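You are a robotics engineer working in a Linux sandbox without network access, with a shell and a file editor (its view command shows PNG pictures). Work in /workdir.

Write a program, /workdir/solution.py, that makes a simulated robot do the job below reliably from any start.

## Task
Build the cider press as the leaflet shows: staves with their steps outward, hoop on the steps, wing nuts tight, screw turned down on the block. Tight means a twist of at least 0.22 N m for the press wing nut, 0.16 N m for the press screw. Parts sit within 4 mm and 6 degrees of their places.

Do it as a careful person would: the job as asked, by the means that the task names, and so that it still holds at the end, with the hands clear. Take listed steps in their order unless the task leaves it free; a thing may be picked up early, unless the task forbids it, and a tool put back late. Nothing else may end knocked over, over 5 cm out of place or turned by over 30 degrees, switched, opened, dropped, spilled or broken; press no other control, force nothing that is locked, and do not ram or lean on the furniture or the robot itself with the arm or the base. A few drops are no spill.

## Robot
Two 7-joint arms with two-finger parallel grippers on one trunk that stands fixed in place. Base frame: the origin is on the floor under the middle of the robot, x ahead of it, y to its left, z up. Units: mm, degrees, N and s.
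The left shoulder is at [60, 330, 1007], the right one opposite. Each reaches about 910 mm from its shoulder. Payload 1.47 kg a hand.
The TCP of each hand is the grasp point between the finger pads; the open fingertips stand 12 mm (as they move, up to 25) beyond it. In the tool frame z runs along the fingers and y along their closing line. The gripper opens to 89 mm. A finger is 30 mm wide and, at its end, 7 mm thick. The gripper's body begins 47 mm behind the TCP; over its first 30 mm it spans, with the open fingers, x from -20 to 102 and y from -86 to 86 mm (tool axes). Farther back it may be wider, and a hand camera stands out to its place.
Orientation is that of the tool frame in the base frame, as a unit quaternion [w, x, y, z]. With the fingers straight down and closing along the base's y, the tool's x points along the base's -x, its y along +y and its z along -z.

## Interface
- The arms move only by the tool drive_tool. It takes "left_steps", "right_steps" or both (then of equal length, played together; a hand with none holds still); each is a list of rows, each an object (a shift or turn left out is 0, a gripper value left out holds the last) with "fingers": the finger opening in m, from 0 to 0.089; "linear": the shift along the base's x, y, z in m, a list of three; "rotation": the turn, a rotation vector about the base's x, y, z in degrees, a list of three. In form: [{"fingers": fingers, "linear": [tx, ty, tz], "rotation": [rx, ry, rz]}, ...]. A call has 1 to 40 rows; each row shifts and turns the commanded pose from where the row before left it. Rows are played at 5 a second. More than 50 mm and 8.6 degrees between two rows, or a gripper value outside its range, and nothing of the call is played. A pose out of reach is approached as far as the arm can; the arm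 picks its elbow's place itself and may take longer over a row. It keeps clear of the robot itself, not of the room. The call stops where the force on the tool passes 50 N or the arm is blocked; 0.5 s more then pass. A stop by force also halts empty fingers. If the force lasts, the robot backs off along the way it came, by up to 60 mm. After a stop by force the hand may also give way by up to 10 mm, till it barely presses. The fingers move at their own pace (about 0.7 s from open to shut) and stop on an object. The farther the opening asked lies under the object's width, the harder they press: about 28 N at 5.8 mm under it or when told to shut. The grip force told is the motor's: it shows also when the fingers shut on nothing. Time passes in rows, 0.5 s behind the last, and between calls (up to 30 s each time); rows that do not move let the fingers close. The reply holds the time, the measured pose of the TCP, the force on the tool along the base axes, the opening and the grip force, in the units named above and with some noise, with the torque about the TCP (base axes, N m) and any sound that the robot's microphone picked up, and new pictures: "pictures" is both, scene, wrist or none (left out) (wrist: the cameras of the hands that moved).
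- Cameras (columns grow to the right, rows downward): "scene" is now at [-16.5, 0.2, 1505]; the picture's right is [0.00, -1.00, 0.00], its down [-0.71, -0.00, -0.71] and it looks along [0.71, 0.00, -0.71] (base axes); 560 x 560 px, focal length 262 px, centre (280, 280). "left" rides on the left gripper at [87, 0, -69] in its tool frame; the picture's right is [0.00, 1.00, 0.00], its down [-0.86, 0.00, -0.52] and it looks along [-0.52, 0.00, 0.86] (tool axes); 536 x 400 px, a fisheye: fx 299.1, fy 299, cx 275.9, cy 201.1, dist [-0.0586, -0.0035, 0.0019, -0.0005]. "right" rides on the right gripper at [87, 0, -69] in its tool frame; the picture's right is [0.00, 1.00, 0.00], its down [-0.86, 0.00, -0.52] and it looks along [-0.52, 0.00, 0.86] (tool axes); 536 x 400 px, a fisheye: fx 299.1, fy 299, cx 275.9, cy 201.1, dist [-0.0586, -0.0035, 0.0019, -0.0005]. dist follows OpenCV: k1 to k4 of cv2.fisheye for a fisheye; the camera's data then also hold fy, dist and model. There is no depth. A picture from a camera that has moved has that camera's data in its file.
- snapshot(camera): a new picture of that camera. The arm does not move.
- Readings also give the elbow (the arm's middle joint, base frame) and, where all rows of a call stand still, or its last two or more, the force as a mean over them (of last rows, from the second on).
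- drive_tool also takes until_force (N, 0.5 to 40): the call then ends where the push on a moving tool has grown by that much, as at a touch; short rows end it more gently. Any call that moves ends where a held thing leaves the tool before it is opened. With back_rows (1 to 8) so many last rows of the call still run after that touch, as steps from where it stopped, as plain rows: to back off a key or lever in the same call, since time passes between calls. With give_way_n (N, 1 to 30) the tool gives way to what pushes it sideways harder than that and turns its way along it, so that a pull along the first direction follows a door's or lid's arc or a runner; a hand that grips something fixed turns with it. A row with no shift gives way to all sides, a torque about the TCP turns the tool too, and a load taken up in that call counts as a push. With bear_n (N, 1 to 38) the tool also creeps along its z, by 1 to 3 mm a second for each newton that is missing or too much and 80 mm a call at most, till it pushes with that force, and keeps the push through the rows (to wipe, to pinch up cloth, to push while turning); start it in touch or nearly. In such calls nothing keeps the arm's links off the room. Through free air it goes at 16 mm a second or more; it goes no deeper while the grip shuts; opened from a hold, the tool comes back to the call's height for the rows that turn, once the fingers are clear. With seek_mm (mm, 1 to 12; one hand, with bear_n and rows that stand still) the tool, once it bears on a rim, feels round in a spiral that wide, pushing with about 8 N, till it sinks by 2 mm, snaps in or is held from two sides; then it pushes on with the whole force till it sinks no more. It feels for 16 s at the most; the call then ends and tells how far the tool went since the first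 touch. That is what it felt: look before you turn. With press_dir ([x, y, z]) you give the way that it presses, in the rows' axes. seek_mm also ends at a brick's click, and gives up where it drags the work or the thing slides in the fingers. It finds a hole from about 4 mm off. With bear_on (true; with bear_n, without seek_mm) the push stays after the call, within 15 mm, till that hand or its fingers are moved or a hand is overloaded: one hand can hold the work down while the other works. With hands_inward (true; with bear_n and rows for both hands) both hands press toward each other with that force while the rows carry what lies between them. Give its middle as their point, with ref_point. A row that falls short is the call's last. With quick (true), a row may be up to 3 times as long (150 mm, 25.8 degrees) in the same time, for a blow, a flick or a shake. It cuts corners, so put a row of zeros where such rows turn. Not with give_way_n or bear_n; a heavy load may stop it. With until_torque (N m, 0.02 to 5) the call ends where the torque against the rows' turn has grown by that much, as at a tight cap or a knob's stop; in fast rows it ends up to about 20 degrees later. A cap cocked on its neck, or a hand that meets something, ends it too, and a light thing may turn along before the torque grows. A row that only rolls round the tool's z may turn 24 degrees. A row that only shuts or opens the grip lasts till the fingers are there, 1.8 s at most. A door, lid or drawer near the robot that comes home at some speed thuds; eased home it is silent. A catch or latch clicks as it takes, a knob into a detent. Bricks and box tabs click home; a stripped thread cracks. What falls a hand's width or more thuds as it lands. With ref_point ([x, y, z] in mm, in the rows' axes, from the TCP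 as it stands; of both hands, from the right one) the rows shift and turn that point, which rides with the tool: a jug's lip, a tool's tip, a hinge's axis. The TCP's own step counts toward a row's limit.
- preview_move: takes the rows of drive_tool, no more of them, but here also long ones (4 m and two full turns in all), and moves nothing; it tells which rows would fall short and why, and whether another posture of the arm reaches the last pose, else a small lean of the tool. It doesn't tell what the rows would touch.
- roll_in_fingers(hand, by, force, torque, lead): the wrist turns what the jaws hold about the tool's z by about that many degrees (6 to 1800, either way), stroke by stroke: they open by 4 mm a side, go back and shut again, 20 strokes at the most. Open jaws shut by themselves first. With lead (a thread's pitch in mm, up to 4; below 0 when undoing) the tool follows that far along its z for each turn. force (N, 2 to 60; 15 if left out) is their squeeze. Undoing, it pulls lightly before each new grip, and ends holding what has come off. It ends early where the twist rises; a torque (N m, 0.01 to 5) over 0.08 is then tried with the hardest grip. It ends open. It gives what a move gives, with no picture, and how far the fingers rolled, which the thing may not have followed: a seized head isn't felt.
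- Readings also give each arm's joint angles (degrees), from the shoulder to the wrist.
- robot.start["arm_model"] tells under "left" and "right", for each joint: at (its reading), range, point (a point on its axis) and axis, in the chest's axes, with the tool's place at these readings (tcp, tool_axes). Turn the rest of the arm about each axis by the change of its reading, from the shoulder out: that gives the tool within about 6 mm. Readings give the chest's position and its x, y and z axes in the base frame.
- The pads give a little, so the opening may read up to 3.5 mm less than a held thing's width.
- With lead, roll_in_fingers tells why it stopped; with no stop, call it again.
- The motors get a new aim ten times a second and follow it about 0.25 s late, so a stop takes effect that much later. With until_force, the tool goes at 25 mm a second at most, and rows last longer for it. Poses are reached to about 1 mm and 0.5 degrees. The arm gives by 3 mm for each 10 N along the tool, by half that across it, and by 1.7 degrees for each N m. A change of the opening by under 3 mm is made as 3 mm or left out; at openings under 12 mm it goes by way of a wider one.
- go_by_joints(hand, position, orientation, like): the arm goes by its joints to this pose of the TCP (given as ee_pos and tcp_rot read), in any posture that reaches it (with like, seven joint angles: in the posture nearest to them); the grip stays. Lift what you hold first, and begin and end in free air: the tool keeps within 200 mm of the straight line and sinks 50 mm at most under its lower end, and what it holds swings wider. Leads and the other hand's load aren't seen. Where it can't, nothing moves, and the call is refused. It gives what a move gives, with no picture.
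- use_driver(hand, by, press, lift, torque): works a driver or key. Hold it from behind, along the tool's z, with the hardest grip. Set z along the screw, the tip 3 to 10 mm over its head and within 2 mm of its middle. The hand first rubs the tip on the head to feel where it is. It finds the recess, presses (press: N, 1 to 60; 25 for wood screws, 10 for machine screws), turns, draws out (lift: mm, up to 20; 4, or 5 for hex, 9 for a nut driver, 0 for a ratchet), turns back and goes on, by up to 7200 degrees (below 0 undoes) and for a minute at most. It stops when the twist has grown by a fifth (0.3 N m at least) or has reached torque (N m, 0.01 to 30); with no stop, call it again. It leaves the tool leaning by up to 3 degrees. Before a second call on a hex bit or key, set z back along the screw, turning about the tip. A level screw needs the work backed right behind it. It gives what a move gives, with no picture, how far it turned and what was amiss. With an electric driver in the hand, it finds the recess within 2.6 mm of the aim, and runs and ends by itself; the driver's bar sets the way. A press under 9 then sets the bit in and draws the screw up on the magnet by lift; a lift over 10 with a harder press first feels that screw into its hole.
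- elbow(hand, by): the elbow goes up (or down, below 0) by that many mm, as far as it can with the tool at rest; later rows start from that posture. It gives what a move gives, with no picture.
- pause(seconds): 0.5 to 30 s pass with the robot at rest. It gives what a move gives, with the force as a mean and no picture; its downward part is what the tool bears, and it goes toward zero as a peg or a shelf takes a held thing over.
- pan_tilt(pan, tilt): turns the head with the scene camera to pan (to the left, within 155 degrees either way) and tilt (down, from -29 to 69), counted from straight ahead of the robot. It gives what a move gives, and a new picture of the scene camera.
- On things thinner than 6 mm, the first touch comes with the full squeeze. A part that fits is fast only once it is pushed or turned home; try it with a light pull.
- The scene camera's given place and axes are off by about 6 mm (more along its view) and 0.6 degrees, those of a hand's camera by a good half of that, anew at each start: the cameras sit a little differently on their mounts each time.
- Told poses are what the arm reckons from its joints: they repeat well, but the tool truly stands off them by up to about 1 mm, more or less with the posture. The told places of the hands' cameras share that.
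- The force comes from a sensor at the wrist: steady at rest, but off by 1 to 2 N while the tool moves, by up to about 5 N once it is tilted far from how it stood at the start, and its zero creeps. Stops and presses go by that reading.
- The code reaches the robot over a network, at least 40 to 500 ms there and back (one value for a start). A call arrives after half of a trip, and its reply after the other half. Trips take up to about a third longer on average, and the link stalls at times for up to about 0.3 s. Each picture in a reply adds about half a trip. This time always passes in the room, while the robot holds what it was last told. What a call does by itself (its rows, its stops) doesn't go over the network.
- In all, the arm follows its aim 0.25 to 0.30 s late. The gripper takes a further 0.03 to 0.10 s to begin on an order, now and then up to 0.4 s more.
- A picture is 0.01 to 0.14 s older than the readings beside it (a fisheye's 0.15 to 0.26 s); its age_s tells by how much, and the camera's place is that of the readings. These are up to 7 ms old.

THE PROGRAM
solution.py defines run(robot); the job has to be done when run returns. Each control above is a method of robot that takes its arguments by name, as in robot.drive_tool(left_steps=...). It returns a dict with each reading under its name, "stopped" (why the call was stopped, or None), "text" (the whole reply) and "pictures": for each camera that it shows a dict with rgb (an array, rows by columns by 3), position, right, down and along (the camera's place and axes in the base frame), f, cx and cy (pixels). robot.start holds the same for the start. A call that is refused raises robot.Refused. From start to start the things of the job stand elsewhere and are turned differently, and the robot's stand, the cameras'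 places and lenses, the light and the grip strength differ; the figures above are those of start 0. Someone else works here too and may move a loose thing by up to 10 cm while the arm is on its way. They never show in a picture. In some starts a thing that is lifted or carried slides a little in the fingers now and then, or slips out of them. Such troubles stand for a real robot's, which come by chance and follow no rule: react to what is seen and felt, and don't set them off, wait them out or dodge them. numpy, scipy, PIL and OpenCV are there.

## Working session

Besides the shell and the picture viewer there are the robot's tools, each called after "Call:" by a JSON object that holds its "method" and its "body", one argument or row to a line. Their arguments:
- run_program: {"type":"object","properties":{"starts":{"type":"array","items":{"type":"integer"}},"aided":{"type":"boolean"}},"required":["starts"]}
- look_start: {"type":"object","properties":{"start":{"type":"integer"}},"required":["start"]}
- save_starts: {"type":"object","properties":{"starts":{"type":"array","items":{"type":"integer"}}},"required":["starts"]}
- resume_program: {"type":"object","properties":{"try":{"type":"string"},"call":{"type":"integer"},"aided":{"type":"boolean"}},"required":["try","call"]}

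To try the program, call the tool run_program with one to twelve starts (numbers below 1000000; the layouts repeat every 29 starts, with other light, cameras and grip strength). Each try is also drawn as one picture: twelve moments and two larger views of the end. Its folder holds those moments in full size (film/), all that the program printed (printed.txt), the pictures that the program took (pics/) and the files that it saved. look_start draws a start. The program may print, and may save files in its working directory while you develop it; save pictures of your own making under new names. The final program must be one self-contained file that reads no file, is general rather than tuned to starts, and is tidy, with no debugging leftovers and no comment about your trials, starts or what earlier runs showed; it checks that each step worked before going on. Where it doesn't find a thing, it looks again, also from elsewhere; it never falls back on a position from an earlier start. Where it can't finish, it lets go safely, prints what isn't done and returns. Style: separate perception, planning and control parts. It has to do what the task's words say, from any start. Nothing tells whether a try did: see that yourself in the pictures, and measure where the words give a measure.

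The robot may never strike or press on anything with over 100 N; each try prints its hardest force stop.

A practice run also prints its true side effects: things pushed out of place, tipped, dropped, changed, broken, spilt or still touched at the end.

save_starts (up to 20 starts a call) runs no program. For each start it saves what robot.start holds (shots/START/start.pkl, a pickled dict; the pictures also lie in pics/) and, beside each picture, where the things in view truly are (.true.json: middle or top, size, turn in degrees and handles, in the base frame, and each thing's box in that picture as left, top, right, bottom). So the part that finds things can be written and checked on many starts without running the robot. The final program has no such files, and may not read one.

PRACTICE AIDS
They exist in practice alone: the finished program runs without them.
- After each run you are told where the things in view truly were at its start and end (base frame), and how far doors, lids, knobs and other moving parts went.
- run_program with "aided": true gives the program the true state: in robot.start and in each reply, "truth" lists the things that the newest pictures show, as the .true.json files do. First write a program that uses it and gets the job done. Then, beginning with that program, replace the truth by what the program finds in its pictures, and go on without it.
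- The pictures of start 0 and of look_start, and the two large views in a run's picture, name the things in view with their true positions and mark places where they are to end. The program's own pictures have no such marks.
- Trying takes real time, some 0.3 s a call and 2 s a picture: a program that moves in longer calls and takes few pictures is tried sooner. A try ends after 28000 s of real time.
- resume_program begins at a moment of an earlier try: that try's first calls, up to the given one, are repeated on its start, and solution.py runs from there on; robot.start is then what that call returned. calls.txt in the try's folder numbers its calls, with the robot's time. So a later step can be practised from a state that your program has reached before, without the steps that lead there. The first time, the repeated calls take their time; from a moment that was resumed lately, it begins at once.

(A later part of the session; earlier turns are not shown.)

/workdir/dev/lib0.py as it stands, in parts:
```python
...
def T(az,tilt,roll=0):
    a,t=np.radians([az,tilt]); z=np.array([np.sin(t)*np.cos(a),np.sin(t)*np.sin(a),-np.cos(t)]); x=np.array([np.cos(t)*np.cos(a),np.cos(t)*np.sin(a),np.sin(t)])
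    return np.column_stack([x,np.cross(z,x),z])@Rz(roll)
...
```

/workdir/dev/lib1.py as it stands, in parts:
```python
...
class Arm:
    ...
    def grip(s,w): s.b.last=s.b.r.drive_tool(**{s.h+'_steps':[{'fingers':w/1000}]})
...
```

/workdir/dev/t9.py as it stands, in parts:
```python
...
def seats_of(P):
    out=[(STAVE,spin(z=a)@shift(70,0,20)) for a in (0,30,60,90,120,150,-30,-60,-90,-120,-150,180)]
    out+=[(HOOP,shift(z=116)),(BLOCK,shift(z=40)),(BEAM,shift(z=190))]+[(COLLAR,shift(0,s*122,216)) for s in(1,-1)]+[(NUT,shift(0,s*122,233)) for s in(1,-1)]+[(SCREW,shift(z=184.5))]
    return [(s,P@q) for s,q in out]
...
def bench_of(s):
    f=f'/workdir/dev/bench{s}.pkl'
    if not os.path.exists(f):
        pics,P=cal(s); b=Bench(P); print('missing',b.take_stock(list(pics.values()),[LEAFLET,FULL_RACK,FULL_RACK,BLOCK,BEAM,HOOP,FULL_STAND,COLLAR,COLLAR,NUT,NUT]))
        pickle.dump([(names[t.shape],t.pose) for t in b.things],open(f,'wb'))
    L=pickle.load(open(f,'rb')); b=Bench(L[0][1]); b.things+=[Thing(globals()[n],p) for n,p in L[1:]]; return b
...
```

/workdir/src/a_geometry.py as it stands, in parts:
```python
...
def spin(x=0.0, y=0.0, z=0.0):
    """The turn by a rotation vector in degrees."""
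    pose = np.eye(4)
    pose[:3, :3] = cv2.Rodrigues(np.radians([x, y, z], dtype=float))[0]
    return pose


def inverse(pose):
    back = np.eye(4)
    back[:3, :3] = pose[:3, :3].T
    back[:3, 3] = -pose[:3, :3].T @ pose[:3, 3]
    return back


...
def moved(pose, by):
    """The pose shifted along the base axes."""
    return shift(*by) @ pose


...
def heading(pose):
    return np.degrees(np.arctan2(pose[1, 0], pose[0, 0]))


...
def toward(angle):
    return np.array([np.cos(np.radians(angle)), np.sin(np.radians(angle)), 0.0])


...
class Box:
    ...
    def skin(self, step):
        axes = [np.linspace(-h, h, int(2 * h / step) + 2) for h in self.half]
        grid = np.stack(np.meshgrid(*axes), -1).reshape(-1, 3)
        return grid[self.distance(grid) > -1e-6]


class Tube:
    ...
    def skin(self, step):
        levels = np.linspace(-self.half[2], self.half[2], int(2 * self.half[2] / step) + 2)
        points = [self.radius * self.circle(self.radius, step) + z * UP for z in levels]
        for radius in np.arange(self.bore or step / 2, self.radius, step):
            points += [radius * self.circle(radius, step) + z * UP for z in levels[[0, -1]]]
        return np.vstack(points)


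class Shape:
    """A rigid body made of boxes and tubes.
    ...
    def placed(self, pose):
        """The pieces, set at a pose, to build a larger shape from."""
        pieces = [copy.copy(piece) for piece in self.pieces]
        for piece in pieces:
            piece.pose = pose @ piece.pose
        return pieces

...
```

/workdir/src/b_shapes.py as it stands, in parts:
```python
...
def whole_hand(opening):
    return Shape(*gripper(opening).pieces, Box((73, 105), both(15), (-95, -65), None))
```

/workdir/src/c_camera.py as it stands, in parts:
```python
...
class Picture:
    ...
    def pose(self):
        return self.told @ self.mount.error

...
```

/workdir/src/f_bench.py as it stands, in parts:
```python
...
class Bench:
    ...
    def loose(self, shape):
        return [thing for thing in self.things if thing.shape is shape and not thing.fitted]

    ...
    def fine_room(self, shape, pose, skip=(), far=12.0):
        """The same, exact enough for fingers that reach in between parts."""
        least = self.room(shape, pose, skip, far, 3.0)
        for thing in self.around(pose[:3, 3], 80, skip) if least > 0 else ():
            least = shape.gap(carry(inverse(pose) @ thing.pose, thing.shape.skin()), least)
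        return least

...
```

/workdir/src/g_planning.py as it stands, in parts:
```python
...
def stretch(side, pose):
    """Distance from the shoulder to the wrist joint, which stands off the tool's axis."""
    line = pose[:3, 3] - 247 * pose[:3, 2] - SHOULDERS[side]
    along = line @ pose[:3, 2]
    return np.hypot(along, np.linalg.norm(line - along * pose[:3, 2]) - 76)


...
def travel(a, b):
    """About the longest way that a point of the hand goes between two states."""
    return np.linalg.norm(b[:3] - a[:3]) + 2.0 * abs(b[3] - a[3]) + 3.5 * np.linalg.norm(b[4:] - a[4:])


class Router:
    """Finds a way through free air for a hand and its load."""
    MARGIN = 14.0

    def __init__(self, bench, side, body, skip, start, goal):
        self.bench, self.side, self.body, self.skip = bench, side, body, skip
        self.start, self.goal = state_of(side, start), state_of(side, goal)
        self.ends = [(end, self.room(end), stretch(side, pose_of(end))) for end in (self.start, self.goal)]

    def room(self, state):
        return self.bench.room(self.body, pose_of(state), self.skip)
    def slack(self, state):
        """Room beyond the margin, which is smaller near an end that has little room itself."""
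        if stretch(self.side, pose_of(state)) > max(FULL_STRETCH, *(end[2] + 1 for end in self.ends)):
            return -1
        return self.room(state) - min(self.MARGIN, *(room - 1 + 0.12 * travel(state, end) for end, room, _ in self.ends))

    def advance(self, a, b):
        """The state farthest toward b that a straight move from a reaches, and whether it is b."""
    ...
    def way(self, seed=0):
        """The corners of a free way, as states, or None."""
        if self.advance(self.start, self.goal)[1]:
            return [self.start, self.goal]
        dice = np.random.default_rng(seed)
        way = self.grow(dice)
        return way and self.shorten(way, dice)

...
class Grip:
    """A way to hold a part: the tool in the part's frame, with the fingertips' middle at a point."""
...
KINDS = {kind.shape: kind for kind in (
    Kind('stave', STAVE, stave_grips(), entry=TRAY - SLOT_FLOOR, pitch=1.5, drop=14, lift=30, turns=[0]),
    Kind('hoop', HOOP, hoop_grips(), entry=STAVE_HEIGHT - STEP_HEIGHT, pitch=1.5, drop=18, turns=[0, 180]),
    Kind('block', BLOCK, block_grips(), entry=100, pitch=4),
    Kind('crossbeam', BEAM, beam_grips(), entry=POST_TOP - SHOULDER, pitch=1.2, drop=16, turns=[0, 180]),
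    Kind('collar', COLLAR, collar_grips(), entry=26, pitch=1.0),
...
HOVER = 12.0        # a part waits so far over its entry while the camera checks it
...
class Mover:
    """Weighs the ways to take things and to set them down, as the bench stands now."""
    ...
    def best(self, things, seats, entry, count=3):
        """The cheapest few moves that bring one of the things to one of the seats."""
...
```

```bash
cd /workdir && cat > dev/t10.py <<'E'
__name__='x'; exec(open('/workdir/dev/t9.py').read())
b=bench_of(8); S=seats_of(b.press.pose); st=b.loose(STAVE)
for i in range(12): st[i].pose=S[i][1]; st[i].fitted=True
k=KINDS[HOOP]; M=Mover(b); t=time.time(); g=M.best(b.loose(HOOP),[S[12][1]@spin(z=a) for a in k.turns],k.entry,1); print(time.time()-t,len(M.known))
for c,m in g:
    a=m.thing.pose@m.grip.pose; z=m.seat@m.grip.pose
    body=Shape(*whole_hand(round(m.grip.width)).pieces,*HOOP.placed(inverse(m.grip.pose)))
    R=Router(b,m.side,body,[m.thing],moved(a,k.lift*UP),moved(z,(k.entry+HOVER)*UP)); print(c,R.ends,len(body.skin(7.)))
    for d in ((0,0,2),(0,0,10),(-5,0,1),(-10,0,3),(-20,0,10),(-40,0,10),(-80,0,10),(-150,0,10),(-150,0,50),(-150,0,120),(0,0,120)): print(d,round(R.slack(R.goal+np.r_[d,0,0,0]),1),R.advance(R.goal,R.goal+np.r_[d,0,0,0])[1],end='; ')
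    print()
b.loose(HOOP)[0].pose=S[12][1]; b.loose(BLOCK)[0].pose=S[13][1]
n=b.loose(BEAM)[0]; print(n.pose[:3,3],heading(n.pose))
for ahead in (-20,-10,0,10,20,30,40):
  for tilt in (30,46,52,58):
    g=Grip(ahead*toward(-90)+(1.7+15*np.sin(np.radians(tilt)))*UP,-90,tilt,36,46)
    a=n.pose@g.pose; z=S[14][1]@g.pose; print(ahead,tilt,'pick',[round(b.fine_room(whole_hand(o),a,[n]),1) for o in (44,56)],'place',round(stretch('left',moved(z,64*UP))),[round(b.fine_room(whole_hand(41),moved(z,d*UP),[n]),1) for d in (0,8,16,24,32)])
E
python3 dev/t10.py
```

```text
1.5835590362548828 358
7.980301650060493 [(array([865.71, 244.72, 800.96, -37.12, -27.16, -35.88]), np.float64(24.991371475284836), np.float64(607.3732132931169)), (array([687.23, -39.83, 927.96, -39.96, -28.9 , -34.49]), np.float64(11.49999997495263), np.float64(503.63201330430803))] 2289
(0, 0, 2) 0.8 True; (0, 0, 10) -0.2 False; (-5, 0, 1) 0.4 True; (-10, 0, 3) 0.0 True; (-20, 0, 10) 2.4 False; (-40, 0, 10) 8.0 True; (-80, 0, 10) 8.0 True; (-150, 0, 10) 8.1 True; (-150, 0, 50) 36.0 True; (-150, 0, 120) 36.0 False; (0, 0, 120) 20.4 False; 
[601.88   1.81 739.88] 3.2558270655955774
-20 30 pick [np.float64(-3.9), np.float64(-4.0)] place 666 [12.0, 12.0, 12.0, 12.0, 12.0]
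-20 46 pick [np.float64(-2.8), np.float64(-2.9)] place 641 [np.float64(3.0), np.float64(8.5), 12.0, 12.0, 12.0]
-20 52 pick [np.float64(-2.6), np.float64(-3.4)] place 634 [np.float64(-0.2), np.float64(4.3), np.float64(9.3), 12.0, 12.0]
-20 58 pick [np.float64(-3.3), np.float64(-3.5)] place 627 [np.float64(-1.8), np.float64(1.0), np.float64(5.2), np.float64(9.5), 12.0]
-10 30 pick [np.float64(-7.1), np.float64(-6.9)] place 668 [12.0, 12.0, 12.0, 12.0, 12.0]
-10 46 pick [np.float64(-7.2), np.float64(-7.1)] place 643 [np.float64(-2.2), np.float64(3.5), np.float64(11.5), 12.0, 12.0]
-10 52 pick [np.float64(-6.8), np.float64(-7.2)] place 635 [np.float64(-3.3), np.float64(-2.0), np.float64(1.4), np.float64(8.4), 12.0]
-10 58 pick [np.float64(-5.3), np.float64(-6.7)] place 628 [np.float64(-3.4), np.float64(-3.4), np.float64(-1.5), np.float64(1.0), np.float64(5.7)]
0 30 pick [np.float64(-7.5), np.float64(-7.1)] place 670 [12.0, 12.0, 12.0, 12.0, 12.0]
0 46 pick [np.float64(-7.3), np.float64(-6.6)] place 645 [np.float64(-0.4), np.float64(3.9), np.float64(11.6), 12.0, 12.0]
0 52 pick [np.float64(-7.5), np.float64(-7.2)] place 636 [np.float64(-3.1), np.float64(-3.1), np.float64(0.3), np.float64(8.3), 12.0]
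0 58 pick [np.float64(-7.3), np.float64(-7.4)] place 629 [np.float64(-3.2), np.float64(-3.2), np.float64(-3.2), np.float64(-2.6), np.float64(4.7)]
10 30 pick [np.float64(-7.3), np.float64(-7.5)] place 673 [12.0, 12.0, 12.0, 12.0, 12.0]
10 46 pick [np.float64(-7.5), np.float64(-6.8)] place 646 [np.float64(4.8), np.float64(10.6), 12.0, 12.0, 12.0]
10 52 pick [np.float64(-7.2), np.float64(-7.0)] place 638 [np.float64(-3.1), np.float64(-0.8), np.float64(5.5), np.float64(11.8), 12.0]
10 58 pick [np.float64(-7.0), np.float64(-7.4)] place 630 [np.float64(-3.1), np.float64(-3.1), np.float64(-3.1), np.float64(0.8), np.float64(7.6)]
20 30 pick [np.float64(-7.0), np.float64(-7.3)] place 675 [12.0, 12.0, 12.0, 12.0, 12.0]
20 46 pick [np.float64(-7.4), np.float64(-7.0)] place 648 [np.float64(11.8), 12.0, 12.0, 12.0, 12.0]
20 52 pick [np.float64(-7.1), np.float64(-7.4)] place 640 [np.float64(-0.1), np.float64(5.4), np.float64(11.7), 12.0, 12.0]
20 58 pick [np.float64(-7.1), np.float64(-7.4)] place 632 [np.float64(-3.4), np.float64(-3.4), np.float64(-0.7), np.float64(6.1), 12.0]
30 30 pick [np.float64(-6.9), np.float64(-6.8)] place 678 [12.0, 12.0, 12.0, 12.0, 12.0]
30 46 pick [np.float64(-7.2), np.float64(-7.3)] place 650 [12.0, 12.0, 12.0, 12.0, 12.0]
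30 52 pick [np.float64(-7.2), np.float64(-6.8)] place 641 [np.float64(5.2), np.float64(11.5), 12.0, 12.0, 12.0]
30 58 pick [np.float64(-7.4), np.float64(-7.3)] place 634 [np.float64(-2.3), np.float64(-0.8), np.float64(4.6), np.float64(11.4), 12.0]
40 30 pick [np.float64(-5.4), np.float64(-5.5)] place 681 [12.0, 12.0, 12.0, 12.0, 12.0]
40 46 pick [np.float64(-6.6), np.float64(-7.4)] place 652 [12.0, 12.0, 12.0, 12.0, 12.0]
40 52 pick [np.float64(-6.8), np.float64(-7.5)] place 643 [12.0, 12.0, 12.0, 12.0, 12.0]
40 58 pick [np.float64(-4.9), np.float64(-7.3)] place 635 [np.float64(7.2), np.float64(7.2), np.float64(10.2), 12.0, 12.0]
```

```bash
cd /workdir && python3 - <<'E'
s=open('src/g_planning.py').read()
s=s.replace("MARGIN = 14.0","MARGIN = 13.0").replace("room - 1 + 0.12 * travel(state, end)","room - 1.5 + 0.06 * travel(state, end)")
open('src/g_planning.py','w').write(s)
E
cat > dev/t10.py <<'E'
__name__='x'; exec(open('/workdir/dev/t9.py').read())
b=bench_of(8); S=seats_of(b.press.pose); st=b.loose(STAVE)
for i in range(12): st[i].pose=S[i][1]; st[i].fitted=True
k=KINDS[HOOP]; M=Mover(b); t=time.time(); g=M.best(b.loose(HOOP),[S[12][1]@spin(z=a) for a in k.turns],k.entry,1); print(time.time()-t,len(M.known))
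for c,m in g:
    a=m.thing.pose@m.grip.pose; z=m.seat@m.grip.pose
    body=Shape(*whole_hand(round(m.grip.width)).pieces,*HOOP.placed(inverse(m.grip.pose)))
    R=Router(b,m.side,body,[m.thing],moved(a,k.lift*UP),moved(z,(k.entry+HOVER)*UP))
    ex=R.extend; T={}
    def e(tree,t): T[id(tree)]=tree; return ex(tree,t)
    R.extend=e
    for seed in range(4):
        T.clear(); t=time.time(); w=R.way(seed); print(time.time()-t,w and np.array(w).round(),[(len(t),np.array([x[-1] for x in t]).mean(0).round()) for t in T.values()])
E
python3 dev/t10.py
```

```text
1.5406012535095215 358
2.2172489166259766 [[ 866.  245.  801.  -37.  -27.  -36.]
 [ 665.  186. 1062.  -33.  -26.  -37.]
 [ 613.   56. 1027.  -38.  -23.  -37.]
 [ 593.  -45. 1002.  -31.  -18.  -32.]
 [ 687.  -40.  928.  -40.  -29.  -34.]] [(47, array([763., 212., 981., -32., -23., -38.])), (5, array([667., -41., 944., -38., -27., -35.]))]
2.8667144775390625 [[866. 245. 801. -37. -27. -36.]
 [663. 249. 865. -27. -20. -41.]
 [449. -31. 986. -38. -28. -31.]
 [687. -40. 928. -40. -29. -34.]] [(50, array([774., 268., 895., -35., -24., -39.])), (5, array([640., -38., 947., -40., -29., -34.]))]
3.0259573459625244 [[ 866.  245.  801.  -37.  -27.  -36.]
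 [ 610.  200.  939.  -41.  -22.  -30.]
 [ 618.  135. 1038.  -45.  -24.  -36.]
 [ 708.  -30. 1050.  -32.  -31.  -39.]
 [ 731.  -43. 1003.  -37.  -32.  -36.]
 [ 699.  -40.  948.  -40.  -29.  -35.]
 [ 687.  -40.  928.  -40.  -29.  -34.]] [(49, array([ 636.,  152., 1004.,  -36.,  -25.,  -36.])), (10, array([759., -30., 979., -38., -30., -35.]))]
3.2579116821289062 [[ 866.  245.  801.  -37.  -27.  -36.]
 [ 717.  175. 1028.  -47.  -32.  -30.]
 [ 692.  166. 1036.  -48.  -33.  -31.]
 [ 585.   96. 1021.  -50.  -33.  -33.]
 [ 575.   74. 1012.  -44.  -28.  -29.]
 [ 653.  -42.  931.  -41.  -26.  -35.]
 [ 687.  -40.  928.  -40.  -29.  -34.]] [(39, array([796., 211., 919., -41., -28., -36.])), (33, array([611.,  19., 995., -40., -28., -35.]))]
```

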